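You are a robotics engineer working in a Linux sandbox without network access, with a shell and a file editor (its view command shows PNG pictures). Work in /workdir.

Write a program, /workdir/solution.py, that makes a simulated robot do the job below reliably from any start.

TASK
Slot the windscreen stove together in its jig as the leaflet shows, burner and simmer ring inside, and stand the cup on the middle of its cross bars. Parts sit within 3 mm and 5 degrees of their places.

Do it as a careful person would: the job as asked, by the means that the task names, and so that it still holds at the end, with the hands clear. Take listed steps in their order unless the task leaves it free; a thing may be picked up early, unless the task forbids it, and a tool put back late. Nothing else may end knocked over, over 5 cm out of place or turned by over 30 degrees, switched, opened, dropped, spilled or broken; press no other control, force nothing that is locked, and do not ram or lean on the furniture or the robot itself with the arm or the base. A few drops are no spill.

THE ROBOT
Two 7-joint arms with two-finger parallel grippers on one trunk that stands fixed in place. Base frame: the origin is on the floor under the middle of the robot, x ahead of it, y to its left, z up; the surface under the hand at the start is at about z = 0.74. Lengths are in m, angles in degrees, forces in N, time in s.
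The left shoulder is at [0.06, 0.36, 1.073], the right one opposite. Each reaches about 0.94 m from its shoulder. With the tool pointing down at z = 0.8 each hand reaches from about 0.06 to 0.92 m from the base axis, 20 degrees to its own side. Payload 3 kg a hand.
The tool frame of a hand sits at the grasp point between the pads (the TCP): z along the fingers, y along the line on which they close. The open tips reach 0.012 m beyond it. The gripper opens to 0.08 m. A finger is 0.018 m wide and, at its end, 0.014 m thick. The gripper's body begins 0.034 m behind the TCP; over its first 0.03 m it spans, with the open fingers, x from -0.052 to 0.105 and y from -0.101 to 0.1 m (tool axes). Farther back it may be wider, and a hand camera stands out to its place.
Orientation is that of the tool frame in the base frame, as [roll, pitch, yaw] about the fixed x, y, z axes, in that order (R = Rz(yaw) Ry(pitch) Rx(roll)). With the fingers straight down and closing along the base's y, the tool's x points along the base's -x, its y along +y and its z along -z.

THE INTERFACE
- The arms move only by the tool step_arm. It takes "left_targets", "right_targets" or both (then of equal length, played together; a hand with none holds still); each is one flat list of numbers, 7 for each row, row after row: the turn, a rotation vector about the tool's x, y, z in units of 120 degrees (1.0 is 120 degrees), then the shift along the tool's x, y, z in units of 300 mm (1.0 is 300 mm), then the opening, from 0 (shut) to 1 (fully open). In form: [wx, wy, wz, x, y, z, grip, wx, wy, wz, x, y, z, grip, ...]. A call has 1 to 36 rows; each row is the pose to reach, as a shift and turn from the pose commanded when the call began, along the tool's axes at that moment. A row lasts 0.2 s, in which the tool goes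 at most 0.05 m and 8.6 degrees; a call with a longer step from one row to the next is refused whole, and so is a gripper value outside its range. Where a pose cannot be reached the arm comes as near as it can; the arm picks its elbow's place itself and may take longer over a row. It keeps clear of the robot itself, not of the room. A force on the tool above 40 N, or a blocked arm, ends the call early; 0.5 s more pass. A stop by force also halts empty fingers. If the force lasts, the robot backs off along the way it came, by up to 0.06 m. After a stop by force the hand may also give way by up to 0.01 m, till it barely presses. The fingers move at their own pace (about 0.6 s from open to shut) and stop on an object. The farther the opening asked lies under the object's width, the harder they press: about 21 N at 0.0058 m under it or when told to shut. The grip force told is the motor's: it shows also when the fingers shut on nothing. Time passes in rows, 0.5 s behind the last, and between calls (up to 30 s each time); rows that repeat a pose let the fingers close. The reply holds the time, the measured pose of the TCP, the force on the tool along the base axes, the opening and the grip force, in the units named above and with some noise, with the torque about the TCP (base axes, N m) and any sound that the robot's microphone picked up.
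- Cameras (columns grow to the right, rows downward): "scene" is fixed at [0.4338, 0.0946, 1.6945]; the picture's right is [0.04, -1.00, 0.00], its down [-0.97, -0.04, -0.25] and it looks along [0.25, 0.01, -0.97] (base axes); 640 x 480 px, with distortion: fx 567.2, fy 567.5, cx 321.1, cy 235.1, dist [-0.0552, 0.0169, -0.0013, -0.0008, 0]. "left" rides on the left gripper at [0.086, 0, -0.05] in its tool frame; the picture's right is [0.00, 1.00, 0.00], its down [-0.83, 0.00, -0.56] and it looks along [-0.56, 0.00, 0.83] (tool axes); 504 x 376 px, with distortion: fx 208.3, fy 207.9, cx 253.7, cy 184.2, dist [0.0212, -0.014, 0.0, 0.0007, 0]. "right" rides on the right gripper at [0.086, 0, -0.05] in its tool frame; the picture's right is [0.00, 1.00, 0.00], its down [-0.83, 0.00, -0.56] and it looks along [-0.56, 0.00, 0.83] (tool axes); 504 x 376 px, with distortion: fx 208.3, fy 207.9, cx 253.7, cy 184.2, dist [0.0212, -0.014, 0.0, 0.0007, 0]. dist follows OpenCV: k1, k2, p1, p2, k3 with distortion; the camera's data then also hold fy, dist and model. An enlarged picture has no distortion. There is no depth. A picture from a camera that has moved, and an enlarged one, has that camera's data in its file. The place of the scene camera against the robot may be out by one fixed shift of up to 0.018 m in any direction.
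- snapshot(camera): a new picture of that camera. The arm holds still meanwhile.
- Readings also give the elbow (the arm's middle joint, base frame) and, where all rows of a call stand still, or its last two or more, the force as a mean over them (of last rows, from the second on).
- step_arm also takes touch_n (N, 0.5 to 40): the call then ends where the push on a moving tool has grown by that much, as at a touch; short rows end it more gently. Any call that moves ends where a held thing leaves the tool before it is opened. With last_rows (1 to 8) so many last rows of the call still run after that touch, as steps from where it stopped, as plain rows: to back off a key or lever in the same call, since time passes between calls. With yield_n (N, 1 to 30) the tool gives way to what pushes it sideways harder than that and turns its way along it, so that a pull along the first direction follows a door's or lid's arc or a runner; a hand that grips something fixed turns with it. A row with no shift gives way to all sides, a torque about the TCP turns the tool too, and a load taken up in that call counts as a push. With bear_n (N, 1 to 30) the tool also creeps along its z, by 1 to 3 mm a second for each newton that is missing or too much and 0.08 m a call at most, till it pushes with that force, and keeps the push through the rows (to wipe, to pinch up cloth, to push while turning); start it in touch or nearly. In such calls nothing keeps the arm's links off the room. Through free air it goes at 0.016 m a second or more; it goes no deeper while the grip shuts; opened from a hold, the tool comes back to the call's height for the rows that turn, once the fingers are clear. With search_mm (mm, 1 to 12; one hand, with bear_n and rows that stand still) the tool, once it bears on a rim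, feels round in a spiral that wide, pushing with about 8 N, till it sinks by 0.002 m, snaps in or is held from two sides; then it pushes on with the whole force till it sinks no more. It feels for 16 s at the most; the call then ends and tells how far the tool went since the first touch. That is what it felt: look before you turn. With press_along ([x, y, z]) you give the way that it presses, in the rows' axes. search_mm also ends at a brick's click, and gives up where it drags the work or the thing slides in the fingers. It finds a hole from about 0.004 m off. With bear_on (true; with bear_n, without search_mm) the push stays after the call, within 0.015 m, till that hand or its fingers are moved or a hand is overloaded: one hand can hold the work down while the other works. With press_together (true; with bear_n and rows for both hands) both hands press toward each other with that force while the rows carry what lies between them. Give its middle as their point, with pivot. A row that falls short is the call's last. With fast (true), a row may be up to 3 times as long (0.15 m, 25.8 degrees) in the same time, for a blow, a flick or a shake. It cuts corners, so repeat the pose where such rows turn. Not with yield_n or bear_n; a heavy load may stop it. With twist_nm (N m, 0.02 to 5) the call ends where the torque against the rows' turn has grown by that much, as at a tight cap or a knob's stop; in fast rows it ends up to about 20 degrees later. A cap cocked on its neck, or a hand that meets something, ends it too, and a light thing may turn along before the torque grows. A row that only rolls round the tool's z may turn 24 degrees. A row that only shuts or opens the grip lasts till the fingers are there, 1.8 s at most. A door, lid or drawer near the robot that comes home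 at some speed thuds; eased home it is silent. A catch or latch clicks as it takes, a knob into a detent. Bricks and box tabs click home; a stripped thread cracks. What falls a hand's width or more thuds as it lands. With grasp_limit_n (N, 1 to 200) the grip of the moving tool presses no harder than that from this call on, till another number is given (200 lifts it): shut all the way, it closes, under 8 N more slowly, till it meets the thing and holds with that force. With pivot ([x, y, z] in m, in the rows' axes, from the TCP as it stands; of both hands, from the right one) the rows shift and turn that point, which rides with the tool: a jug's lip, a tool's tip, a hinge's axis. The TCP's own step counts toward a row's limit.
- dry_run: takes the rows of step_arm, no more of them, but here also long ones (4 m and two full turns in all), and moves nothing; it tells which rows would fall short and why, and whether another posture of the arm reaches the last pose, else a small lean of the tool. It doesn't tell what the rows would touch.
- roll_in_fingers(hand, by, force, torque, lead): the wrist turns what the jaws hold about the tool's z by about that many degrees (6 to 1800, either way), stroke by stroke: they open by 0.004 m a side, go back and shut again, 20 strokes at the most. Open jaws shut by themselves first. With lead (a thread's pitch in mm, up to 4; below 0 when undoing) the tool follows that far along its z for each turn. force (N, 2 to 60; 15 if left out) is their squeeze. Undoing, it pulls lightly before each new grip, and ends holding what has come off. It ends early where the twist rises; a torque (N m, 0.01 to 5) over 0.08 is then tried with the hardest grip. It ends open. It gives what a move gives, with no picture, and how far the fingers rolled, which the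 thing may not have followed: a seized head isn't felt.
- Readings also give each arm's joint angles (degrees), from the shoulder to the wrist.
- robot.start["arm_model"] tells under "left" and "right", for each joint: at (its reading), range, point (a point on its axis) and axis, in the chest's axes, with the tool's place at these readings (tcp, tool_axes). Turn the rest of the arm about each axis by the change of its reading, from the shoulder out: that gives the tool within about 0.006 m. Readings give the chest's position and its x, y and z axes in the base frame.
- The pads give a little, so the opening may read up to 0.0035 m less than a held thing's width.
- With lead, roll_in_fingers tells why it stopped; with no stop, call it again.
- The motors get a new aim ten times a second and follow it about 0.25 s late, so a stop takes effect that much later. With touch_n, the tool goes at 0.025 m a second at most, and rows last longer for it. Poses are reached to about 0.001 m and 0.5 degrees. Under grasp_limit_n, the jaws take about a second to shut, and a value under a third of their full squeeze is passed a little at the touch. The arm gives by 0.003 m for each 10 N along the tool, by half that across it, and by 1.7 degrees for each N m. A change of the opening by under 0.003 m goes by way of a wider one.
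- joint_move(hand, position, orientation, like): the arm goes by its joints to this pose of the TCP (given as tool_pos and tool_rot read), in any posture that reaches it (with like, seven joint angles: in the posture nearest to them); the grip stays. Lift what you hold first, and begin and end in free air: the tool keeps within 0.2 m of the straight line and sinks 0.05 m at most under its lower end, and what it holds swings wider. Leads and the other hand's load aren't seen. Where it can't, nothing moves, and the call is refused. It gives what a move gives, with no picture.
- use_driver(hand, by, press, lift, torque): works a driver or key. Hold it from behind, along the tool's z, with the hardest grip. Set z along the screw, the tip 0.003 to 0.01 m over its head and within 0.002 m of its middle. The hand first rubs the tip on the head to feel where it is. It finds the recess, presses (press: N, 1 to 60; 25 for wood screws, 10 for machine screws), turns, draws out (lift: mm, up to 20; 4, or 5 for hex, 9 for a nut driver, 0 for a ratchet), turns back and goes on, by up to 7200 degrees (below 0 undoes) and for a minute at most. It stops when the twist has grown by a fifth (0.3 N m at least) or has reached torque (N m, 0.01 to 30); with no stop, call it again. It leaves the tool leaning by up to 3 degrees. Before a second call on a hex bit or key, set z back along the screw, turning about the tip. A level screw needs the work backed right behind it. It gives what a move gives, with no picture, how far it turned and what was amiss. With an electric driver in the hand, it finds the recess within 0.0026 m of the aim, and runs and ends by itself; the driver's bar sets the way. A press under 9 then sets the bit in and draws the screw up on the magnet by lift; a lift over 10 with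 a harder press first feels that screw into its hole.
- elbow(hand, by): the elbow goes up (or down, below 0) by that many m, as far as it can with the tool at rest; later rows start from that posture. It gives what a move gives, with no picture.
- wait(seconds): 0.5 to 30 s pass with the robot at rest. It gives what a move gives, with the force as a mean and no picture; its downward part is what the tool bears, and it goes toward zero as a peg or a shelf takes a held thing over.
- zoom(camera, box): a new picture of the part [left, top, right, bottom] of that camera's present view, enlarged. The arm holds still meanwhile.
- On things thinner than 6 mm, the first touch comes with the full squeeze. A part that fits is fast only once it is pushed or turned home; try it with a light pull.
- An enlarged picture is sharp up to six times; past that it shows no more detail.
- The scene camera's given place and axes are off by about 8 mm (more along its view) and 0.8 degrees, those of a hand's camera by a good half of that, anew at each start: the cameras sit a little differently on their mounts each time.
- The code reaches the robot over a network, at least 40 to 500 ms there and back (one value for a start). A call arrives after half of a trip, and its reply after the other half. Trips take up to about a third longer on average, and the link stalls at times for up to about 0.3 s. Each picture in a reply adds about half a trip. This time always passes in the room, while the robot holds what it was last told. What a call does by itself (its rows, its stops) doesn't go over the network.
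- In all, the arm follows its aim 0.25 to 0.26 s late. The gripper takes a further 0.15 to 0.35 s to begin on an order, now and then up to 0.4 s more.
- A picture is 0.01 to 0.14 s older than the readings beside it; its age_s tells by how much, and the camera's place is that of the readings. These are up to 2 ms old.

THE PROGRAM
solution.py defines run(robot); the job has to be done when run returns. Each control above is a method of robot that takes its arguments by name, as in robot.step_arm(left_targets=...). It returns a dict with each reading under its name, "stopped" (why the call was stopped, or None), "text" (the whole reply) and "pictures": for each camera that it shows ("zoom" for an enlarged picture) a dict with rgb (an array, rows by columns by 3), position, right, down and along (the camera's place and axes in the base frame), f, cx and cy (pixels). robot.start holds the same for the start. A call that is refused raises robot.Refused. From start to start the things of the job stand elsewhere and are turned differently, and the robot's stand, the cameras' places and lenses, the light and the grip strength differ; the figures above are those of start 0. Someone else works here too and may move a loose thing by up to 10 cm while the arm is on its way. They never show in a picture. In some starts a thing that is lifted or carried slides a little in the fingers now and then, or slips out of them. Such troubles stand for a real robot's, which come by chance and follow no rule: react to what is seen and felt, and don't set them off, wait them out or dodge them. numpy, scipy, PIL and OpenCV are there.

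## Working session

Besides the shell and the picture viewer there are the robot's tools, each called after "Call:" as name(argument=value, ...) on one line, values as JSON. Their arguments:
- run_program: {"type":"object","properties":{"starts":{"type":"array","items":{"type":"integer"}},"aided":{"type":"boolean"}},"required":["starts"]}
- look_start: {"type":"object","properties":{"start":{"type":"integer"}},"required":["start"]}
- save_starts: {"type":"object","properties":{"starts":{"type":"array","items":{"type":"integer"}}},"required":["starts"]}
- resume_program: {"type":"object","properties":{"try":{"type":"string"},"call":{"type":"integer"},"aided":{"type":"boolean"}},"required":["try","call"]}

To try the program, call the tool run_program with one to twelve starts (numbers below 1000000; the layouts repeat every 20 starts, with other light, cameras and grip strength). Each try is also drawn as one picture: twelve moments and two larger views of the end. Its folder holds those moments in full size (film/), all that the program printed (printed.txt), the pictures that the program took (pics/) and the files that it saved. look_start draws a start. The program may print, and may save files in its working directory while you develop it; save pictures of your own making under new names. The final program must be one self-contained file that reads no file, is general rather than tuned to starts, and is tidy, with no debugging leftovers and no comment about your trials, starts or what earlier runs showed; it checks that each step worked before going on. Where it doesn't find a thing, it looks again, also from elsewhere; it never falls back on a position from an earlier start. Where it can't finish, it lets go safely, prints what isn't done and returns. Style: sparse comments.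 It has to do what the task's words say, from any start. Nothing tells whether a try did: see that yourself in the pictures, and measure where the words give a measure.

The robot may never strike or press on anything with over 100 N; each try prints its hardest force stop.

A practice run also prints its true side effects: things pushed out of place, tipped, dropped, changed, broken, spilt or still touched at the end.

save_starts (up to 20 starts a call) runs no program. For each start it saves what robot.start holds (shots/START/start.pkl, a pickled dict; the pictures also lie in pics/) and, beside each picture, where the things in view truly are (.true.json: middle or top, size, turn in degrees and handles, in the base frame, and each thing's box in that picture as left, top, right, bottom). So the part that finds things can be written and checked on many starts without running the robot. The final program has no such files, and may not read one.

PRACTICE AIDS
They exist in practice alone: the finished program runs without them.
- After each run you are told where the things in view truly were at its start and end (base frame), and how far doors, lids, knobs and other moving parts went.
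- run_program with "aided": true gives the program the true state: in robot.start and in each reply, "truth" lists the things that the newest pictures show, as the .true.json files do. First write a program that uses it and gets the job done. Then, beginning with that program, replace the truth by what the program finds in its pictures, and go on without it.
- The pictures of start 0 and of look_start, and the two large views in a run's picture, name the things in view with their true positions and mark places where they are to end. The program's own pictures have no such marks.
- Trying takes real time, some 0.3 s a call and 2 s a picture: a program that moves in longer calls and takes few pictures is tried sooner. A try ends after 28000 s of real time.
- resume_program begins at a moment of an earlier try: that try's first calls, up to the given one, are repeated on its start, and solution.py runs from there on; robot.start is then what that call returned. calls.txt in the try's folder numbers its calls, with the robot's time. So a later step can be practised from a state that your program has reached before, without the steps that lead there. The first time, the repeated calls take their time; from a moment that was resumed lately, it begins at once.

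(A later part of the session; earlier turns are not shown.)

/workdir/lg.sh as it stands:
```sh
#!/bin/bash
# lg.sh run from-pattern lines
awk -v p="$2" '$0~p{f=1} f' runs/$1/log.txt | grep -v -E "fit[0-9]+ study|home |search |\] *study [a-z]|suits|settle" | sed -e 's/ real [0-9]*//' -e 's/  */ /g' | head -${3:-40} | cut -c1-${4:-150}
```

Call:
run_program(starts=[43,44,45,46,47,48,51,53,55,56], aided=true)

```text
start 43: the program ran to its end; ended at 582 s after 338 calls; force stops 0; side effects: none; picture: runs/030_start43/film.png
truly, at the start (base frame, m): blue jet burner middle [0.519, -0.129, 0.755], turned 169.0 degrees; brass simmer ring middle [0.65, 0.274, 0.746], turned -19.0 degrees; silver side wall middle [0.755, 0.061, 0.784], turned 0.0 degrees; silver side wall middle [0.755, 0.111, 0.784], turned 0.0 degrees; black end wall middle [0.755, 0.159, 0.784], turned 0.0 degrees; black end wall middle [0.755, -0.181, 0.784], turned 0.0 degrees; brass cross bar middle [0.755, -0.23, 0.764], turned 0.0 degrees; red cross bar middle [0.755, -0.28, 0.764], turned 0.0 degrees; orange banded cup middle [0.54, -0.006, 0.779], turned -39.0 degrees; red lead middle [0.634, 0.36, 0.743]; stove floor plate middle [0.695, -0.06, 0.76], turned -90.0 degrees; slot stove project board middle [0.695, -0.06, 0.752], turned -90.0 degrees; red plug middle [0.752, 0.33, 0.746], turned -90.0 degrees
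truly, at the end (base frame, m): blue jet burner middle [0.696, -0.06, 0.77], turned -155.0 degrees; brass simmer ring middle [0.696, -0.06, 0.781], turned -34.0 degrees; silver side wall middle [0.695, -0.106, 0.787], turned 0.0 degrees; silver side wall middle [0.695, -0.014, 0.787], turned 0.0 degrees; black end wall middle [0.649, -0.06, 0.787], turned -90.0 degrees; black end wall middle [0.74, -0.06, 0.787], turned 90.0 degrees; brass cross bar middle [0.695, -0.06, 0.819], turned -90.0 degrees; red cross bar middle [0.695, -0.06, 0.819], turned 0.0 degrees; orange banded cup middle [0.696, -0.06, 0.862], turned -59.0 degrees; grey lead middle [0.634, 0.5, 0.742]; red lead middle [0.634, 0.36, 0.743]

start 44: the program ran to its end; ended at 972 s after 558 calls; force stops 0; side effects: none; picture: runs/030_start44/film.png
truly, at the start (base frame, m): blue jet burner middle [0.829, -0.151, 0.767], turned 100.0 degrees; brass simmer ring middle [0.668, 0.235, 0.746], turned 106.0 degrees; silver side wall middle [0.755, 0.011, 0.784], turned 0.0 degrees; silver side wall middle [0.755, 0.061, 0.784], turned 0.0 degrees; black end wall middle [0.755, 0.109, 0.784], turned 0.0 degrees; black end wall middle [0.755, -0.231, 0.784], turned 0.0 degrees; brass cross bar middle [0.755, -0.28, 0.764], turned 0.0 degrees; red cross bar middle [0.755, -0.33, 0.764], turned 0.0 degrees; orange banded cup middle [0.739, -0.429, 0.771], turned 128.0 degrees; stove floor plate middle [0.695, -0.11, 0.76], turned -90.0 degrees; slot stove project board middle [0.695, -0.11, 0.752], turned -90.0 degrees; red lead middle [0.634, 0.31, 0.743]; red plug middle [0.752, 0.28, 0.746], turned -90.0 degrees; red plug middle [0.752, 0.34, 0.746], turned -90.0 degrees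; grey lead middle [0.634, 0.45, 0.742]
truly, at the end (base frame, m): blue jet burner middle [0.696, -0.111, 0.77], turned 146.0 degrees; brass simmer ring middle [0.695, -0.112, 0.781], turned 149.0 degrees; silver side wall middle [0.696, -0.156, 0.787], turned 0.0 degrees; silver side wall middle [0.697, -0.064, 0.787], turned 0.0 degrees; black end wall middle [0.65, -0.11, 0.787], turned -91.0 degrees; black end wall middle [0.742, -0.11, 0.787], turned 89.0 degrees; brass cross bar middle [0.696, -0.11, 0.819], turned 90.0 degrees; red cross bar middle [0.695, -0.11, 0.819], turned 0.0 degrees; orange banded cup middle [0.696, -0.11, 0.862], turned 143.0 degrees; grey lead middle [0.634, 0.45, 0.742]; red lead middle [0.634, 0.31, 0.743]

start 45: the program ran to its end; ended at 686 s after 349 calls; force stops 0; side effects: none; picture: runs/030_start45/film.png
truly, at the start (base frame, m): blue jet burner middle [0.632, 0.12, 0.767], turned 86.0 degrees; brass simmer ring middle [0.601, 0.215, 0.757], turned 116.0 degrees; silver side wall middle [0.805, 0.161, 0.784], turned 0.0 degrees; silver side wall middle [0.805, 0.211, 0.784], turned 0.0 degrees; black end wall middle [0.805, 0.259, 0.784], turned 0.0 degrees; black end wall middle [0.805, -0.081, 0.784], turned 0.0 degrees; brass cross bar middle [0.805, -0.13, 0.764], turned 0.0 degrees; red cross bar middle [0.805, -0.18, 0.764], turned 0.0 degrees; orange banded cup middle [0.782, -0.273, 0.771], turned -83.0 degrees; red lead middle [0.684, 0.46, 0.743]; red plug middle [0.802, 0.43, 0.746], turned -90.0 degrees; red plug middle [0.802, 0.49, 0.746], turned -90.0 degrees; grey lead middle [0.684, 0.6, 0.742]; stove floor plate middle [0.745, 0.04, 0.76], turned -90.0 degrees
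truly, at the end (base frame, m): blue jet burner middle [0.744, 0.041, 0.77], turned 82.0 degrees; brass simmer ring middle [0.744, 0.041, 0.781], turned 18.0 degrees; silver side wall middle [0.746, -0.005, 0.787], turned 0.0 degrees; silver side wall middle [0.746, 0.087, 0.787], turned 0.0 degrees; black end wall middle [0.792, 0.04, 0.787], turned -90.0 degrees; black end wall middle [0.7, 0.04, 0.787], turned 90.0 degrees; brass cross bar middle [0.746, 0.041, 0.819], turned 90.0 degrees; red cross bar middle [0.745, 0.041, 0.819], turned 0.0 degrees; orange banded cup middle [0.746, 0.041, 0.862], turned -103.0 degrees

start 46: the program ran to its end; ended at 705 s after 341 calls; force stops 0; side effects: none; picture: runs/030_start46/film.png
truly, at the start (base frame, m): blue jet burner middle [0.472, -0.147, 0.755], turned -173.0 degrees; brass simmer ring middle [0.765, -0.045, 0.758], turned 129.0 degrees; silver side wall middle [0.705, 0.061, 0.784], turned 0.0 degrees; silver side wall middle [0.705, 0.111, 0.784], turned 0.0 degrees; black end wall middle [0.705, 0.159, 0.784], turned 0.0 degrees; black end wall middle [0.705, -0.181, 0.784], turned 0.0 degrees; brass cross bar middle [0.705, -0.23, 0.764], turned 0.0 degrees; red cross bar middle [0.705, -0.28, 0.764], turned 0.0 degrees; orange banded cup middle [0.491, -0.037, 0.78], turned -134.0 degrees; stove floor plate middle [0.645, -0.06, 0.76], turned -90.0 degrees; slot stove project board middle [0.645, -0.06, 0.752], turned -90.0 degrees; red lead middle [0.584, 0.36, 0.743]; red plug middle [0.702, 0.33, 0.746], turned -90.0 degrees; red plug middle [0.702, 0.39, 0.746], turned -90.0 degrees; grey lead middle [0.584, 0.5, 0.742]
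truly, at the end (base frame, m): blue jet burner middle [0.645, -0.059, 0.77], turned -134.0 degrees; brass simmer ring middle [0.645, -0.059, 0.781], turned 155.0 degrees; silver side wall middle [0.645, -0.106, 0.787], turned 0.0 degrees; silver side wall middle [0.645, -0.014, 0.787], turned 1.0 degrees; black end wall middle [0.599, -0.06, 0.787], turned -90.0 degrees; black end wall middle [0.691, -0.059, 0.787], turned 90.0 degrees; brass cross bar middle [0.645, -0.06, 0.819], turned -90.0 degrees; red cross bar middle [0.645, -0.06, 0.819], turned 0.0 degrees; orange banded cup middle [0.645, -0.06, 0.862], turned -156.0 degrees; grey lead middle [0.584, 0.5, 0.742]; red lead middle [0.584, 0.36, 0.743]

start 47: the program ran to its end; ended at 775 s after 408 calls; force stops 0; side effects: none; picture: runs/030_start47/film.png
truly, at the start (base frame, m): blue jet burner middle [0.728, 0.352, 0.755], turned 66.0 degrees; brass simmer ring middle [0.451, -0.012, 0.746], turned -54.0 degrees; silver side wall middle [0.705, 0.161, 0.784], turned 0.0 degrees; silver side wall middle [0.705, 0.211, 0.784], turned 0.0 degrees; black end wall middle [0.705, 0.259, 0.784], turned 0.0 degrees; black end wall middle [0.705, -0.081, 0.784], turned 0.0 degrees; brass cross bar middle [0.705, -0.13, 0.764], turned 0.0 degrees; red cross bar middle [0.705, -0.18, 0.764], turned 0.0 degrees; orange banded cup middle [0.472, 0.143, 0.776], turned 58.0 degrees; red lead middle [0.584, 0.46, 0.743]; red plug middle [0.702, 0.43, 0.746], turned -90.0 degrees; red plug middle [0.702, 0.49, 0.746], turned -90.0 degrees; grey lead middle [0.584, 0.6, 0.742]; stove floor plate middle [0.645, 0.04, 0.76], turned -90.0 degrees; slot stove project board middle [0.645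, 0.04, 0.752], turned -90.0 degrees; grey plug middle [0.701, 0.57, 0.745], turned -90.0 degrees
truly, at the end (base frame, m): blue jet burner middle [0.645, 0.04, 0.77], turned 81.0 degrees; brass simmer ring middle [0.645, 0.039, 0.781], turned -10.0 degrees; silver side wall middle [0.645, -0.006, 0.787], turned 0.0 degrees; silver side wall middle [0.645, 0.086, 0.787], turned 0.0 degrees; black end wall middle [0.691, 0.041, 0.787], turned -90.0 degrees; black end wall middle [0.598, 0.04, 0.787], turned 90.0 degrees; brass cross bar middle [0.645, 0.041, 0.819], turned 90.0 degrees; red cross bar middle [0.645, 0.04, 0.819], turned 0.0 degrees; orange banded cup middle [0.645, 0.041, 0.862], turned 57.0 degrees; red lead middle [0.584, 0.46, 0.743]; grey lead middle [0.584, 0.6, 0.742]

start 48: the program ran to its end; ended at 594 s after 351 calls; force stops 0; side effects: none; picture: runs/030_start48/film.png
truly, at the start (base frame, m): blue jet burner middle [0.768, -0.041, 0.767], turned 122.0 degrees; brass simmer ring middle [0.52, -0.119, 0.758], turned 103.0 degrees; silver side wall middle [0.705, 0.061, 0.784], turned 0.0 degrees; silver side wall middle [0.705, 0.111, 0.784], turned 0.0 degrees; black end wall middle [0.705, 0.159, 0.784], turned 0.0 degrees; black end wall middle [0.705, -0.181, 0.784], turned 0.0 degrees; brass cross bar middle [0.705, -0.23, 0.764], turned 0.0 degrees; red cross bar middle [0.705, -0.28, 0.764], turned 0.0 degrees; orange banded cup middle [0.598, 0.127, 0.783], turned 95.0 degrees; red lead middle [0.584, 0.36, 0.743]; stove floor plate middle [0.645, -0.06, 0.76], turned -90.0 degrees; slot stove project board middle [0.645, -0.06, 0.752], turned -90.0 degrees; red plug middle [0.702, 0.33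, 0.746], turned -90.0 degrees; red plug middle [0.702, 0.39, 0.746], turned -90.0 degrees; grey lead middle [0.584, 0.5, 0.742]; grey plug middle [0.701, 0.47, 0.745], turned -90.0 degrees
truly, at the end (base frame, m): blue jet burner middle [0.646, -0.06, 0.77], turned 144.0 degrees; brass simmer ring middle [0.646, -0.06, 0.781], turned 128.0 degrees; silver side wall middle [0.646, -0.106, 0.787], turned 0.0 degrees; silver side wall middle [0.646, -0.014, 0.787], turned 0.0 degrees; black end wall middle [0.599, -0.06, 0.787], turned -90.0 degrees; black end wall middle [0.691, -0.06, 0.787], turned 90.0 degrees; brass cross bar middle [0.645, -0.06, 0.819], turned 90.0 degrees; red cross bar middle [0.645, -0.06, 0.819], turned 0.0 degrees; orange banded cup middle [0.645, -0.06, 0.862], turned 77.0 degrees; grey lead middle [0.584, 0.5, 0.742]; red lead middle [0.584, 0.36, 0.743]

start 51: the program ran to its end; ended at 1145 s after 729 calls; force stops 0; side effects: ss side1 is still touched; picture: runs/030_start51/film.png
truly, at the start (base frame, m): blue jet burner middle [0.79, 0.264, 0.763], turned 82.0 degrees; brass simmer ring middle [0.648, 0.269, 0.753], turned -19.0 degrees; silver side wall middle [0.755, 0.111, 0.784], turned 0.0 degrees; silver side wall middle [0.755, 0.161, 0.784], turned 0.0 degrees; black end wall middle [0.755, 0.209, 0.784], turned 0.0 degrees; black end wall middle [0.755, -0.131, 0.784], turned 0.0 degrees; brass cross bar middle [0.755, -0.18, 0.764], turned 0.0 degrees; red cross bar middle [0.755, -0.23, 0.764], turned 0.0 degrees; orange banded cup middle [0.633, 0.104, 0.783], turned 20.0 degrees; stove floor plate middle [0.695, -0.01, 0.76], turned -90.0 degrees; slot stove project board middle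 [0.695, -0.01, 0.752], turned -90.0 degrees; red lead middle [0.634, 0.41, 0.743]; red plug middle [0.752, 0.38, 0.746], turned -90.0 degrees; red plug middle [0.752, 0.44, 0.746], turned -90.0 degrees; grey lead middle [0.634, 0.55, 0.742]; grey plug middle [0.751, 0.52, 0.745], turned -90.0 degrees
truly, at the end (base frame, m): blue jet burner middle [0.695, -0.009, 0.77], turned -18.0 degrees; brass simmer ring middle [0.695, -0.009, 0.781], turned -5.0 degrees; silver side wall middle [0.696, -0.056, 0.787], turned 0.0 degrees; silver side wall middle [0.696, 0.037, 0.811], turned -1.0 degrees; black end wall middle [0.643, -0.01, 0.787], turned -82.0 degrees; black end wall middle [0.738, -0.008, 0.817], turned 85.0 degrees; brass cross bar middle [0.706, -0.038, 0.767], turned 14.0 degrees; red cross bar middle [0.755, -0.23, 0.764], turned 0.0 degrees; orange banded cup middle [0.633, 0.104, 0.783], turned 20.0 degrees; stove floor plate middle [0.695, -0.01, 0.76], turned -90.0 degrees; slot stove project board middle [0.695, -0.01, 0.752], turned -90.0 degrees; windscreen stove leaflet middle [0.97, -0.016, 0.873], turned -88.0 degrees; red plug middle [0.752, 0.38, 0.746], turned -90.0 degrees; red lead middle [0.634, 0.41, 0.743]; red plug middle [0.752, 0.44, 0.746], turned -90.0 degrees; tin of split pins middle [1.045, 0.3, 0.766], turned -104.0 degrees
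Stopped because the second side wall cannot be passed to the other hand. Not in place: second side wall, first end wall, second end wall, brass cross bar, red cross bar, cup
The hands may not be clear: there is no place to set the second side wall down.

start 53: the program ran to its end; ended at 566 s after 340 calls; force stops 0; side effects: none; picture: runs/030_start53/film.png
truly, at the start (base frame, m): blue jet burner middle [0.478, 0.018, 0.755], turned 46.0 degrees; brass simmer ring middle [0.699, 0.298, 0.746], turned 113.0 degrees; silver side wall middle [0.705, 0.111, 0.784], turned 0.0 degrees; silver side wall middle [0.705, 0.161, 0.784], turned 0.0 degrees; black end wall middle [0.705, 0.209, 0.784], turned 0.0 degrees; black end wall middle [0.705, -0.131, 0.784], turned 0.0 degrees; brass cross bar middle [0.705, -0.18, 0.764], turned 0.0 degrees; red cross bar middle [0.705, -0.23, 0.764], turned 0.0 degrees; orange banded cup middle [0.541, -0.186, 0.783], turned 89.0 degrees; grey lead middle [0.584, 0.55, 0.742]; stove floor plate middle [0.645, -0.01, 0.76], turned -90.0 degrees; grey plug middle [0.701, 0.58, 0.745], turned -90.0 degrees; slot stove project board middle [0.645, -0.01, 0.752], turned -90.0 degrees; grey plug middle [0.701, 0.52, 0.745], turned -90.0 degrees; red lead middle [0.584, 0.41, 0.743]; red plug middle [0.702, 0.44, 0.746], turned -90.0 degrees
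truly, at the end (base frame, m): blue jet burner middle [0.645, -0.011, 0.77], turned -11.0 degrees; brass simmer ring middle [0.646, -0.01, 0.781], turned 155.0 degrees; silver side wall middle [0.645, -0.056, 0.787], turned 0.0 degrees; silver side wall middle [0.645, 0.036, 0.787], turned 0.0 degrees; black end wall middle [0.599, -0.01, 0.787], turned -90.0 degrees; black end wall middle [0.691, -0.01, 0.787], turned 90.0 degrees; brass cross bar middle [0.645, -0.01, 0.819], turned -90.0 degrees; red cross bar middle [0.645, -0.01, 0.819], turned 0.0 degrees; orange banded cup middle [0.646, -0.01, 0.862], turned 97.0 degrees; red lead middle [0.584, 0.41, 0.743]; grey lead middle [0.584, 0.55, 0.742]

start 55: the program ran to its end; ended at 512 s after 332 calls; force stops 0; side effects: none; picture: runs/030_start55/film.png
truly, at the start (base frame, m): blue jet burner middle [0.696, 0.241, 0.755], turned -19.0 degrees; brass simmer ring middle [0.613, 0.076, 0.758], turned 151.0 degrees; silver side wall middle [0.805, 0.061, 0.784], turned 0.0 degrees; silver side wall middle [0.805, 0.111, 0.784], turned 0.0 degrees; black end wall middle [0.805, 0.159, 0.784], turned 0.0 degrees; black end wall middle [0.805, -0.181, 0.784], turned 0.0 degrees; brass cross bar middle [0.805, -0.23, 0.764], turned 0.0 degrees; red cross bar middle [0.805, -0.28, 0.764], turned 0.0 degrees; orange banded cup middle [0.699, -0.198, 0.783], turned -172.0 degrees; red lead middle [0.684, 0.36, 0.743]; stove floor plate middle [0.745, -0.06, 0.76], turned -90.0 degrees; slot stove project board middle [0.745, -0.06, 0.752], turned -90.0 degrees; red plug middle [0.802, 0.33, 0.746], turned -90.0 degrees; red plug middle [0.802, 0.39, 0.746], turned -90.0 degrees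; grey lead middle [0.684, 0.5, 0.742]
truly, at the end (base frame, m): blue jet burner middle [0.745, -0.06, 0.77], turned 14.0 degrees; brass simmer ring middle [0.746, -0.059, 0.781], turned 107.0 degrees; silver side wall middle [0.745, -0.106, 0.787], turned 0.0 degrees; silver side wall middle [0.745, -0.014, 0.787], turned 0.0 degrees; black end wall middle [0.699, -0.06, 0.787], turned -90.0 degrees; black end wall middle [0.791, -0.06, 0.787], turned 90.0 degrees; brass cross bar middle [0.745, -0.06, 0.819], turned 90.0 degrees; red cross bar middle [0.745, -0.059, 0.819], turned 0.0 degrees; orange banded cup middle [0.745, -0.06, 0.862], turned 166.0 degrees

start 56: the program ran to its end; ended at 796 s after 388 calls; force stops 0; side effects: none; picture: runs/030_start56/film.png
truly, at the start (base frame, m): blue jet burner middle [0.611, -0.045, 0.767], turned -167.0 degrees; brass simmer ring middle [0.623, 0.275, 0.752], turned 23.0 degrees; silver side wall middle [0.805, 0.111, 0.784], turned 0.0 degrees; silver side wall middle [0.805, 0.161, 0.784], turned 0.0 degrees; black end wall middle [0.805, 0.209, 0.784], turned 0.0 degrees; black end wall middle [0.805, -0.131, 0.784], turned 0.0 degrees; brass cross bar middle [0.805, -0.18, 0.764], turned 0.0 degrees; red cross bar middle [0.805, -0.23, 0.764], turned 0.0 degrees; orange banded cup middle [0.852, 0.02, 0.783], turned -93.0 degrees; red lead middle [0.684, 0.41, 0.743]; red plug middle [0.802, 0.38, 0.746], turned -90.0 degrees; grey lead middle [0.684, 0.55, 0.742]; red plug middle [0.802, 0.44, 0.746], turned -90.0 degrees; grey plug middle [0.801, 0.52, 0.745], turned -90.0 degrees; stove floor plate middle [0.745, -0.01, 0.76], turned -90.0 degrees
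truly, at the end (base frame, m): blue jet burner middle [0.744, -0.01, 0.77], turned -164.0 degrees; brass simmer ring middle [0.743, -0.01, 0.781], turned 73.0 degrees; silver side wall middle [0.746, -0.056, 0.787], turned 0.0 degrees; silver side wall middle [0.746, 0.036, 0.787], turned 0.0 degrees; black end wall middle [0.7, -0.011, 0.787], turned -90.0 degrees; black end wall middle [0.792, -0.01, 0.787], turned 90.0 degrees; brass cross bar middle [0.746, -0.01, 0.819], turned 90.0 degrees; red cross bar middle [0.746, -0.01, 0.819], turned 0.0 degrees; orange banded cup middle [0.746, -0.01, 0.862], turned -73.0 degrees
```

```bash
cd /workdir; ls runs | tail -3; tail -c 200 solution.py | head -3; for s in 43 44 45 46 47 48 51 53 55 56; do echo "$s: $(grep -h 'FORCED' runs/030_start$s/log.txt | sed 's/.*at //' | cut -c1-22) | $(awk '/FORCED/{f=1} f&&/TRUTH brass cross/{print; exit}' runs/030_start$s/log.txt | sed 's/.*bar //') | $(awk '/FORCED/{f=1} f&&/choose/{print; exit}' runs/030_start$s/log.txt | sed 's/.*-> //; s/ z \[.*\]//') | $(tail -1 runs/030_start$s/log.txt | sed 's/.*setbacks/setbacks/' | cut -c1-12)"; done
```

```text
030_start53
030_start55
030_start56
); print(traceback.format_exc()[-600:])
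    j = _S['job']; log('END real', round(time.time() - _S['t0']), 'sim', j.link.readings['t'], 'setbacks', j.setbacks, [p.name for p in j.kit if not p.placed])
43: [21.1 -55.4 129.9 -89. | [-62.8 -133.4 0.9] 90 -98.0 | right h82 lean 0 span 24 n1 tip [-30.0 1.2 -12.0] cost 4.3 room 16 | setbacks 1 [
44: [4.5 -13.7 129.9 -118. | [-6.1 -8.2 49.2] 97 71.0 | right h72 lean 6 span 24 n1 tip [41.0 3.4 -12.2] cost 9.5 room 16 | setbacks 6 [
45: [13.4 -40.4 128.9 -99. | [15.9 -16.0 45.3] 54 50.0 | right h72 lean 36 span 2 n2 tip [29.0 -0.0 -13.5] cost 5.3 room 16 | setbacks 1 [
46: [19.2 -56.3 128.8 90.2 | [-24.1 -121.3 1.9] 90 -118.0 | right h62 lean 2 span 24 n1 tip [-30.0 1.1 -12.0] cost 4.3 room 16 | setbacks 1 [
47: [5.2 -13.9 128.9 118.7 | [13.1 -6.2 49.8] 97 90.0 | left h-91 lean 8 span 24 n1 tip [-41.0 3.6 -12.2] cost 8.9 room 16 | setbacks 2 [
48: [8.9 -27.4 128.5 -109. | [10.9 -14.0 59.2] 27 67.0 | right h70 lean 19 span 2 n2 tip [0.0 -0.0 -13.5] cost 1.0 room 16 | setbacks 1 [
51: [15.4 -42.0 129.6 99.4 | [8.0 -24.3 46.1] 65 22.0 | None | setbacks 15 
53: [19.4 -57.4 128.9 89.4 | [-36.8 -130.4 0.7] 90 -121.0 | right h59 lean 10 span 24 n1 tip [-30.0 2.8 -12.0] cost 7.5 room 16 | setbacks 1 [
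55: [3.8 -15.5 131.5 -118. | [-0.9 -12.1 59.1] 37 83.0 | right h96 lean 29 span 2 n2 tip [16.0 -0.0 -10.8] cost 5.3 room 16 | setbacks 1 [
56: [14.8 -38.0 128.8 -98. | [7.9 -24.9 46.2] 65 23.0 | right h73 lean 41 span 2 n1 tip [33.0 -0.0 -6.0] cost 7.7 room 6 | setbacks 2 [
```

```bash
cd /workdir && ./lg.sh 030_start51 FORCED 600 140 | grep -v -E "follow_board|confirm|measure|study ->|recover|dry |TRUTH (blue|brass simmer|orange|stove)" | head -75
```

```text
[179] FORCED DROP brass cross bar at [15.4 -42.0 129.6 99.4 -149.8 0.3]
[180] TRUTH silver side wall [3.1 -47.3 35.1] 2 0.0
[180] TRUTH silver side wall [3.9 45.7 35.1] 0 0.0
[180] TRUTH black end wall [-43.0 -1.3 35.1] 2 -90.0
[180] TRUTH black end wall [50.0 -1.2 35.1] 1 90.0
[180] TRUTH brass cross bar [8.0 -24.3 46.1] 65 22.0
[181] TROUBLE forced drop [0.0799, 0.0001]
[261] build_in brass cross bar t 441.2
[274] choose -> None
[274] drag brass cross bar t 464.7
[279] step_arm left 32 {'touch_n': 2.5} F [0.5, -0.1, -0.3] w 0.0003 t 481.7 ['stopped in row 24 (left hand): touch']
[280] BEAR t: 486.3 | left_tool_pos: [0.8551, 0.1731, 0.7544] | left_tool_rot: [-180.0, 13.8, -179.9] | left_ft_force: [0.2, -0.3, 0.4] | le
[285] choose -> None
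[285] drag brass cross bar t 493.9
[289] TROUBLE the brass cross bar is no longer where it was [0.0001, 0.0801]
[311] build_in brass cross bar t 534.6
[344] choose -> None
[344] drag brass cross bar t 591.9
[344] TROUBLE there is no way to take the brass cross bar [0.0799, 0.0801]
[372] build_in brass cross bar t 654.6
[433] choose -> right h73 lean 44 span 2 n1 tip [33.0 -0.0 -6.0] z [-1.0 0.0 -0.3] cost 7.2 room 6
[437] step_arm right 13 {'touch_n': 6} F [-0.2, -0.4, 1.2] w 0.0087 t 812.0 ['stopped in row 11 (right hand): touch']
[437] TRUTH silver side wall [3.9 44.7 35.1] 1 0.0
[437] TRUTH black end wall [-43.0 -1.3 35.1] 0 -90.0
[437] TRUTH black end wall [50.0 -1.2 35.1] 2 90.0
[437] TRUTH brass cross bar [8.0 -24.3 45.1] 64 22.0
[437] TROUBLE the right hand met something: stopped in row 11 (right hand): the force on the tool changed by as much as was asked; the comma
[438] TRUTH silver side wall [0.1 -47.3 35.1] 1 0.0
[438] TRUTH silver side wall [1.9 45.7 35.1] 1 0.0
[438] TRUTH black end wall [-44.0 -0.3 35.1] 2 -91.0
[438] TRUTH black end wall [48.0 -1.2 35.1] 2 89.0
[438] TRUTH brass cross bar [8.0 -24.3 47.1] 66 24.0
[439] TRUTH silver side wall [-2.9 -47.3 35.1] 2 0.0
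[439] TRUTH silver side wall [1.9 45.7 35.1] 0 0.0
[439] TRUTH black end wall [-46.0 -1.3 35.1] 0 -93.0
[439] TRUTH black end wall [46.0 -1.2 35.1] 2 87.0
[439] TRUTH brass cross bar [7.0 -25.3 48.1] 64 25.0
[460] build_in brass cross bar t 845.3
[474] choose -> right h76 lean 42 span 2 n1 tip [33.0 -0.0 -6.0] z [-1.0 0.0 -0.3] cost 7.4 room 6
[477] step_arm right 13 {'touch_n': 6} F [-0.8, -0.1, -0.5] w 0.0077 t 900.1 ['stopped in row 11 (right hand): touch']
[477] TRUTH silver side wall [14.1 -47.3 36.1] 2 0.0
[477] TRUTH silver side wall [14.9 45.7 36.1] 1 0.0
[477] TRUTH black end wall [-32.0 -1.3 35.1] 1 -90.0
[477] TRUTH black end wall [61.0 -1.2 36.1] 2 90.0
[477] TRUTH brass cross bar [17.0 -21.3 41.1] 76 25.0
[477] TROUBLE the right hand met something: stopped in row 11 (right hand): the force on the tool changed by as much as was asked; the comma
[510] build_in first side wall t 961.3
[516] choose -> right h-0 lean 9 span 2 n2 tip [-29.0 0.0 -28.0] z [-0.1 0.0 -1.0] cost 3.8 room 16
[520] TRUTH silver side wall [14.1 -46.3 36.1] 1 0.0
[520] TRUTH silver side wall [13.9 46.7 36.1] 1 0.0
[520] TRUTH black end wall [-32.0 -0.3 35.1] 1 -90.0
[520] TRUTH black end wall [61.0 -0.2 36.1] 3 90.0
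[520] TRUTH brass cross bar [15.0 -18.3 38.1] 64 19.0
[520] grip -> right width 1.2 of 2.0
[521] TRUTH silver side wall [14.1 -46.3 51.1] 1 0.0
[521] TRUTH silver side wall [13.9 45.7 36.1] 1 0.0
[521] TRUTH black end wall [-32.0 -0.3 49.1] 1 -90.0
[521] TRUTH black end wall [60.0 -0.2 50.1] 3 90.0
[523] TRUTH silver side wall [0.0 -46.3 83.1] 0 0.0
[523] TRUTH silver side wall [13.9 44.7 36.1] 1 0.0
[523] TRUTH black end wall [-41.0 -0.3 81.1] 1 -97.0
[523] TRUTH black end wall [53.0 -0.2 82.1] 2 82.0
[523] TRUTH brass cross bar [8.0 -30.3 24.1] 27 19.0
[525] TRUTH black end wall [52.0 -0.2 82.1] 2 83.0
[530] TRUTH silver side wall [0.1 -46.3 54.1] 0 0.0
[530] TRUTH black end wall [-46.0 -0.3 53.1] 2 -90.0
[530] TRUTH black end wall [53.0 0.8 59.1] 2 82.0
[530] TRUTH brass cross bar [11.0 -28.3 15.1] 15 14.0
[531] step_arm right 17 {'touch_n': 6} F [0.1, 0.3, 2.7] w 0.0012 t 997.7 []
[531] TRUTH silver side wall [1.1 -46.3 35.1] 1 0.0
[531] TRUTH black end wall [-46.0 -1.3 35.1] 2 -90.0
[531] TRUTH brass cross bar [11.0 -27.3 15.1] 16 14.0
[531] lower -> gap -0.46 off [-0.2 0.2 -0.5 -0.2 -0.2 0.1]
[536] fit322 inspect 0.73 m95 0.63/359 0.84/364 d [0.1 -0.2 0.3 0.0 0.1 0.2] mid [0.2 -46.1 34.8 -0.0 0.3 -179.7]
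[536] build_in second side wall t 1001.8
```

```bash
cd /workdir && awk '/\[536\] build_in/{f=1} f' runs/030_start51/log.txt | grep -v -E "fit[0-9]+ |search |TRUTH|study " | sed -e 's/ real [0-9]*//; s/  */ /g' | cut -c1-190 | head -22; echo; awk '/\[181\]/{f=1} f' runs/030_start51/log.txt | grep -E "study brass cross|study ->" | sed -e 's/ t [0-9.]* real [0-9]*//; s/  */ /g' | head -16 | cut -c1-100; ./lg.sh 030_start44 FORCED 400 130 | grep -E "TROUBLE|choose|build_in|grip" | head -24
```

```text
[536] build_in second side wall t 1001.8
[537] home right [-62.3 -59.3 42.1 157.5 36.4 76.8 -66.9]
[542] choose -> left h-1 lean 0 span 2 n2 tip [0.0 0.0 -22.4] z [0.0 0.0 -1.0] cost 2.6 room 16
[546] grip -> left width 2.0 of 2.0
[548] suits -> True
[558] settle 4 [0.0 0.7 0.2 -0.1 -0.2 0.2]
[559] step_arm left 17 {'touch_n': 6} F [-0.4, 1.0, 4.6] w 0.002 t 1040.3 ['stopped in row 9 (left hand): touch']
[559] lower -> gap 15.50 off [-1.6 -0.3 15.5 0.9 0.4 0.1]
[567] settle 4 [-0.3 0.4 -0.3 0.1 0.2 -0.1]
[568] step_arm left 17 {'touch_n': 6} F [-1.4, 1.6, 4.7] w 0.0016 t 1048.5 ['stopped in row 7 (left hand): touch']
[568] lower -> gap 18.50 off [-2.3 -0.3 18.5 0.9 0.3 0.3]
[576] settle 4 [0.4 0.8 -0.2 0.0 0.0 -0.1]
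[577] step_arm left 17 {'touch_n': 6} F [-1.1, 1.2, 5.7] w 0.002 t 1056.8 ['stopped in row 7 (left hand): touch']
[577] lower -> gap 18.51 off [-3.3 -0.5 18.5 1.0 0.6 0.2]
[584] settle 3 [-0.1 -0.1 -0.0 0.2 0.1 0.1]
[585] step_arm left 17 {'touch_n': 6} F [-1.3, 0.8, 4.9] w 0.0018 t 1064.5 ['stopped in row 9 (left hand): touch']
[585] lower -> gap 17.20 off [-2.4 -0.6 17.2 1.3 0.6 -0.0]
[593] settle 4 [-0.1 0.3 -0.2 0.1 0.0 -0.3]
[594] step_arm left 17 {'touch_n': 6} F [-1.5, 0.0, 3.9] w 0.0018 t 1072.8 ['stopped in row 7 (left hand): touch']
[594] lower -> gap 17.93 off [-1.2 -0.8 17.9 0.6 0.6 -0.2]
[602] settle 4 [-0.5 0.3 -0.6 0.3 -0.1 -0.2]
[603] step_arm left 17 {'touch_n': 6} F [-1.4, 2.2, 5.3] w 0.0016 t 1081.0 ['stopped in row 6 (left hand): touch']

[191] study brass cross bar [28.3 -79.9 0.1] 0.15 0
[197] study -> False
[197] study brass cross bar [28.3 -79.9 0.1] 0.15 0
[203] study -> False
[203] study brass cross bar [70.0 0.0 0.0] 0.15 0
[209] study -> [171.1 135.9 2.2 114.4 -108.5 -25.9]
[209] study brass cross bar [171.1 135.9 2.2] 0.035 2
[214] study -> False
[214] study brass cross bar [70.0 -170.0 0.0] 0.15 0
[221] study -> False
[221] study brass cross bar [-100.0 -0.0 0.0] 0.15 0
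[227] study -> False
[227] study brass cross bar [-100.0 -170.0 0.0] 0.15 0
[233] study -> False
[233] study brass cross bar [70.0 170.0 0.0] 0.15 0
[240] study -> [174.5 135.1 -0.9 95.4 -86.2 -51.2]
[211] TROUBLE forced drop [0.0799, 0.0]
[247] build_in brass cross bar t 379.1
[260] choose -> right h72 lean 6 span 24 n1 tip [41.0 3.4 -12.2] z [-0.3 -0.9 0.1] cost 9.5 room 16
[265] TROUBLE the fingers missed the brass cross bar [0.0799, 0.0]
[287] build_in brass cross bar t 456.5
[299] choose -> None
[299] TROUBLE there is no way to take the brass cross bar [0.0799, 0.0798]
[321] build_in brass cross bar t 527.7
[333] choose -> None
[333] TROUBLE there is no way to take the brass cross bar [0.0799, 0.0798]
[355] build_in brass cross bar t 604.2
[367] choose -> None
[367] TROUBLE there is no way to take the brass cross bar [0.0799, 0.0798]
[389] build_in brass cross bar t 682.1
[402] choose -> right h65 lean 13 span 24 n1 tip [41.0 5.7 -12.0] z [-0.5 -0.9 0.0] cost 11.0 room 16
[407] TROUBLE the fingers missed the brass cross bar [0.0799, 0.0002]
[429] build_in brass cross bar t 752.6
[442] choose -> right h63 lean 3 span 24 n1 tip [-0.0 1.8 -12.4] z [-0.3 -0.9 0.2] cost 11.6 room 16
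[447] grip -> right width 22.9 of 23.5
[459] grip -> left width 1.3 of 2.0
[474] grip -> right width 1.7 of 2.0
[492] build_in red cross bar t 877.6
[505] choose -> right h-0 lean 0 span 2 n2 tip [16.0 0.0 -13.5] z [0.0 0.0 -1.0] cost 2.8 room 16
[510] grip -> right width 1.5 of 2.0
```

```bash
cd /workdir && awk '/\[603\] *lower/{f=1} f' runs/030_start51/log.txt | grep -v -E "fit[0-9]+ |search |TRUTH|study |settle|step_arm" | sed -e 's/ real [0-9]*//; s/  */ /g' | cut -c1-210 | head -24; awk '/\[181\]/{f=1} f' runs/030_start51/log.txt | grep -E "fit[0-9]+ study" | awk '$4>0.52' | sed 's/  */ /g; s/ d \[[^]]*\]//' | head -12 | cut -c1-120
```

```text
[603] lower -> gap 19.00 off [-2.8 0.9 19.0 0.7 0.6 0.4]
[604] TROUBLE the second side wall does not go in [0.0018, 0.0799]
[604] recover second side wall t 1082.2
[608] home right [-62.7 -58.3 42.2 157. 35.9 76.5 -66.9]
[608] build_in second side wall t 1088.2
[609] suits -> True
[618] lower -> gap 17.41 off [-3.8 0.7 17.4 0.8 0.6 0.4]
[626] lower -> gap 20.09 off [-4.5 0.3 20.1 0.9 0.8 -0.3]
[630] TROUBLE the left arm stopped: it fell short [0.002, 0.0799]
[630] recover second side wall t 1107.4
[634] home right [-64.4 -60.1 43.3 157.3 37.8 77.5 -68.8]
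[634] lay_down t 1113.9
[635] dry left hand would fall short: row 1 (row 1: joint 3 at its end (1 is at the shoulder); short by 0.024 m and 0.0 degrees; another posture of the arm reaches the last pose)
[636] dry left hand would fall short: row 1 (row 1: joint 3 at its end (1 is at the shoulder); short by 0.024 m and 0.0 degrees; another posture of the arm reaches the last pose)
[637] dry left hand would fall short: row 1 (row 1: joint 3 at its end (1 is at the shoulder); short by 0.024 m and 0.0 degrees; another posture of the arm reaches the last pose)
[638] dry left hand would fall short: row 1 (row 1: joint 3 at its end (1 is at the shoulder); short by 0.024 m and 0.0 degrees; another posture of the arm reaches the last pose)
[639] dry left hand would fall short: row 1 (row 1: joint 3 at its end (1 is at the shoulder); short by 0.024 m and 0.0 degrees; another posture of the arm reaches the last pose)
[640] dry left hand would fall short: row 1 (row 1: joint 3 at its end (1 is at the shoulder); short by 0.024 m and 0.0 degrees; another posture of the arm reaches the last pose)
[641] dry left hand would fall short: row 1 (row 1: joint 3 at its end (1 is at the shoulder); short by 0.024 m and 0.0 degrees; another posture of the arm reaches the last pose)
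[642] dry left hand would fall short: row 1 (row 1: joint 3 at its end (1 is at the shoulder); short by 0.024 m and 0.0 degrees; another posture of the arm reaches the last pose)
[643] dry left hand would fall short: row 1 (row 1: joint 3 at its end (1 is at the shoulder); short by 0.024 m and 0.0 degrees; another posture of the arm reaches the last pose)
[644] dry left hand would fall short: row 1 (row 1: joint 3 at its end (1 is at the shoulder); short by 0.024 m and 0.0 degrees; another posture of the arm reaches the last pose)
[645] dry left hand would fall short: row 1 (row 1: joint 3 at its end (1 is at the shoulder); short by 0.024 m and 0.0 degrees; another posture of the arm reaches the last pose)
[645] TROUBLE there is no place to set the second side wall down [0.002, 0.0799]
[209] fit71 study 0.64 m35 0.74/153 0.70/108 0.52/250 mid [155.7 131.4 -15.9 37.1 42.7 83.2]
[209] fit72 study 0.55 m1 0.52/211 0.55/251 0.59/245 mid [171.1 135.7 2.2 21.0 23.0 91.0]
[209] fit74 study 0.53 m-13 0.48/214 0.51/251 0.55/243 mid [170.1 136.5 2.7 15.6 18.9 91.1]
[209] fit75 study 0.60 m22 0.65/164 0.57/121 0.58/249 mid [155.3 132.4 -15.5 94.8 -95.2 -43.4]
[209] fit76 study 0.57 m13 0.56/203 0.57/251 0.61/244 mid [171.1 135.9 2.2 114.4 -108.5 -25.9]
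[209] fit77 study 0.55 m-0 0.50/211 0.55/251 0.55/242 mid [170.2 135.7 2.6 117.8 -112.4 -19.3]
[209] fit78 study 0.55 m1 0.51/203 0.53/251 0.58/242 mid [170.2 136.4 2.6 116.5 -111.9 -20.3]
[214] fit81 study 0.63 m29 0.68/240 0.62/233 mid [178.4 125.1 -25.6 28.5 -24.7 -83.1]
[214] fit82 study 0.74 m67 0.86/240 0.64/233 mid [170.8 122.3 -17.4 25.5 -26.0 -84.4]
[221] fit92 study 0.69 m23 0.79/87 0.65/69 0.52/71 mid [63.7 -17.9 -4.4 65.5 -83.1 -58.9]
[221] fit96 study 0.64 m18 0.80/98 0.55/77 0.50/81 mid [63.4 -18.5 -3.5 56.2 66.5 62.5]
[240] fit113 study 0.54 m-8 0.56/246 0.54/238 0.50/246 mid [170.1 134.6 3.8 19.3 21.7 91.3]
```

```bash
cd /workdir && ls && wc -l src/*.py && cat build.sh && cat ed.py
```

```text
around.py
build.sh
core.py
dev.py
ed.py
exp1.py
exp2.py
fm.sh
geo.py
good_v1.py
good_v2.py
good_v3.py
lg.sh
lib0.py
mock.py
mont.py
pics
refit.py
runs
setb.py
shim.py
shots
showcalls.py
solution.py
src
src_v2
src_v3
start0
t1.py
t10.py
t11.py
t12.py
t13.py
t14.py
t15.py
t16.py
t17.py
t18.py
t2.py
t3.py
t4.py
t5.py
t6.py
t7.py
t8.py
t9.py
tmp
tp.py
tq.py
tr.py
ts.py
ts2.py
ts3.py
vis.py
   99 src/a_geo.py
  246 src/b_models.py
  299 src/c_vision.py
  223 src/d_arms.py
  175 src/e_plan.py
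  217 src/f_scene.py
  264 src/g_hands.py
  177 src/h_job.py
 1700 total
#!/bin/bash
# build.sh [dev [DROPS [FROM [SEED [FAR [DRAGS]]]]]]
cd /workdir
cat src/[a-z]_*.py > core.py
if [ "$1" = dev ]; then (cat core.py; echo "DROPS, DROP_FROM, DROP_SEED, DROP_FAR, DRAGS = ${2:-0}, ${3:-[0,1,2,3,4,5,6,7,8]}, ${4:-0}, ${5:-0.8}, ${6:-[]}"; cat shim.py) > solution.py; else cp core.py solution.py; fi
def rep(f, *pairs):
    f = 'src/' + f if not f.startswith(('shim', 'mock')) else f
    s = open(f).read()
    for a, b in zip(pairs[::2], pairs[1::2]):
        assert s.count(a) == 1, (f, s.count(a), a)
        s = s.replace(a, b)
    open(f, 'w').write(s)
```

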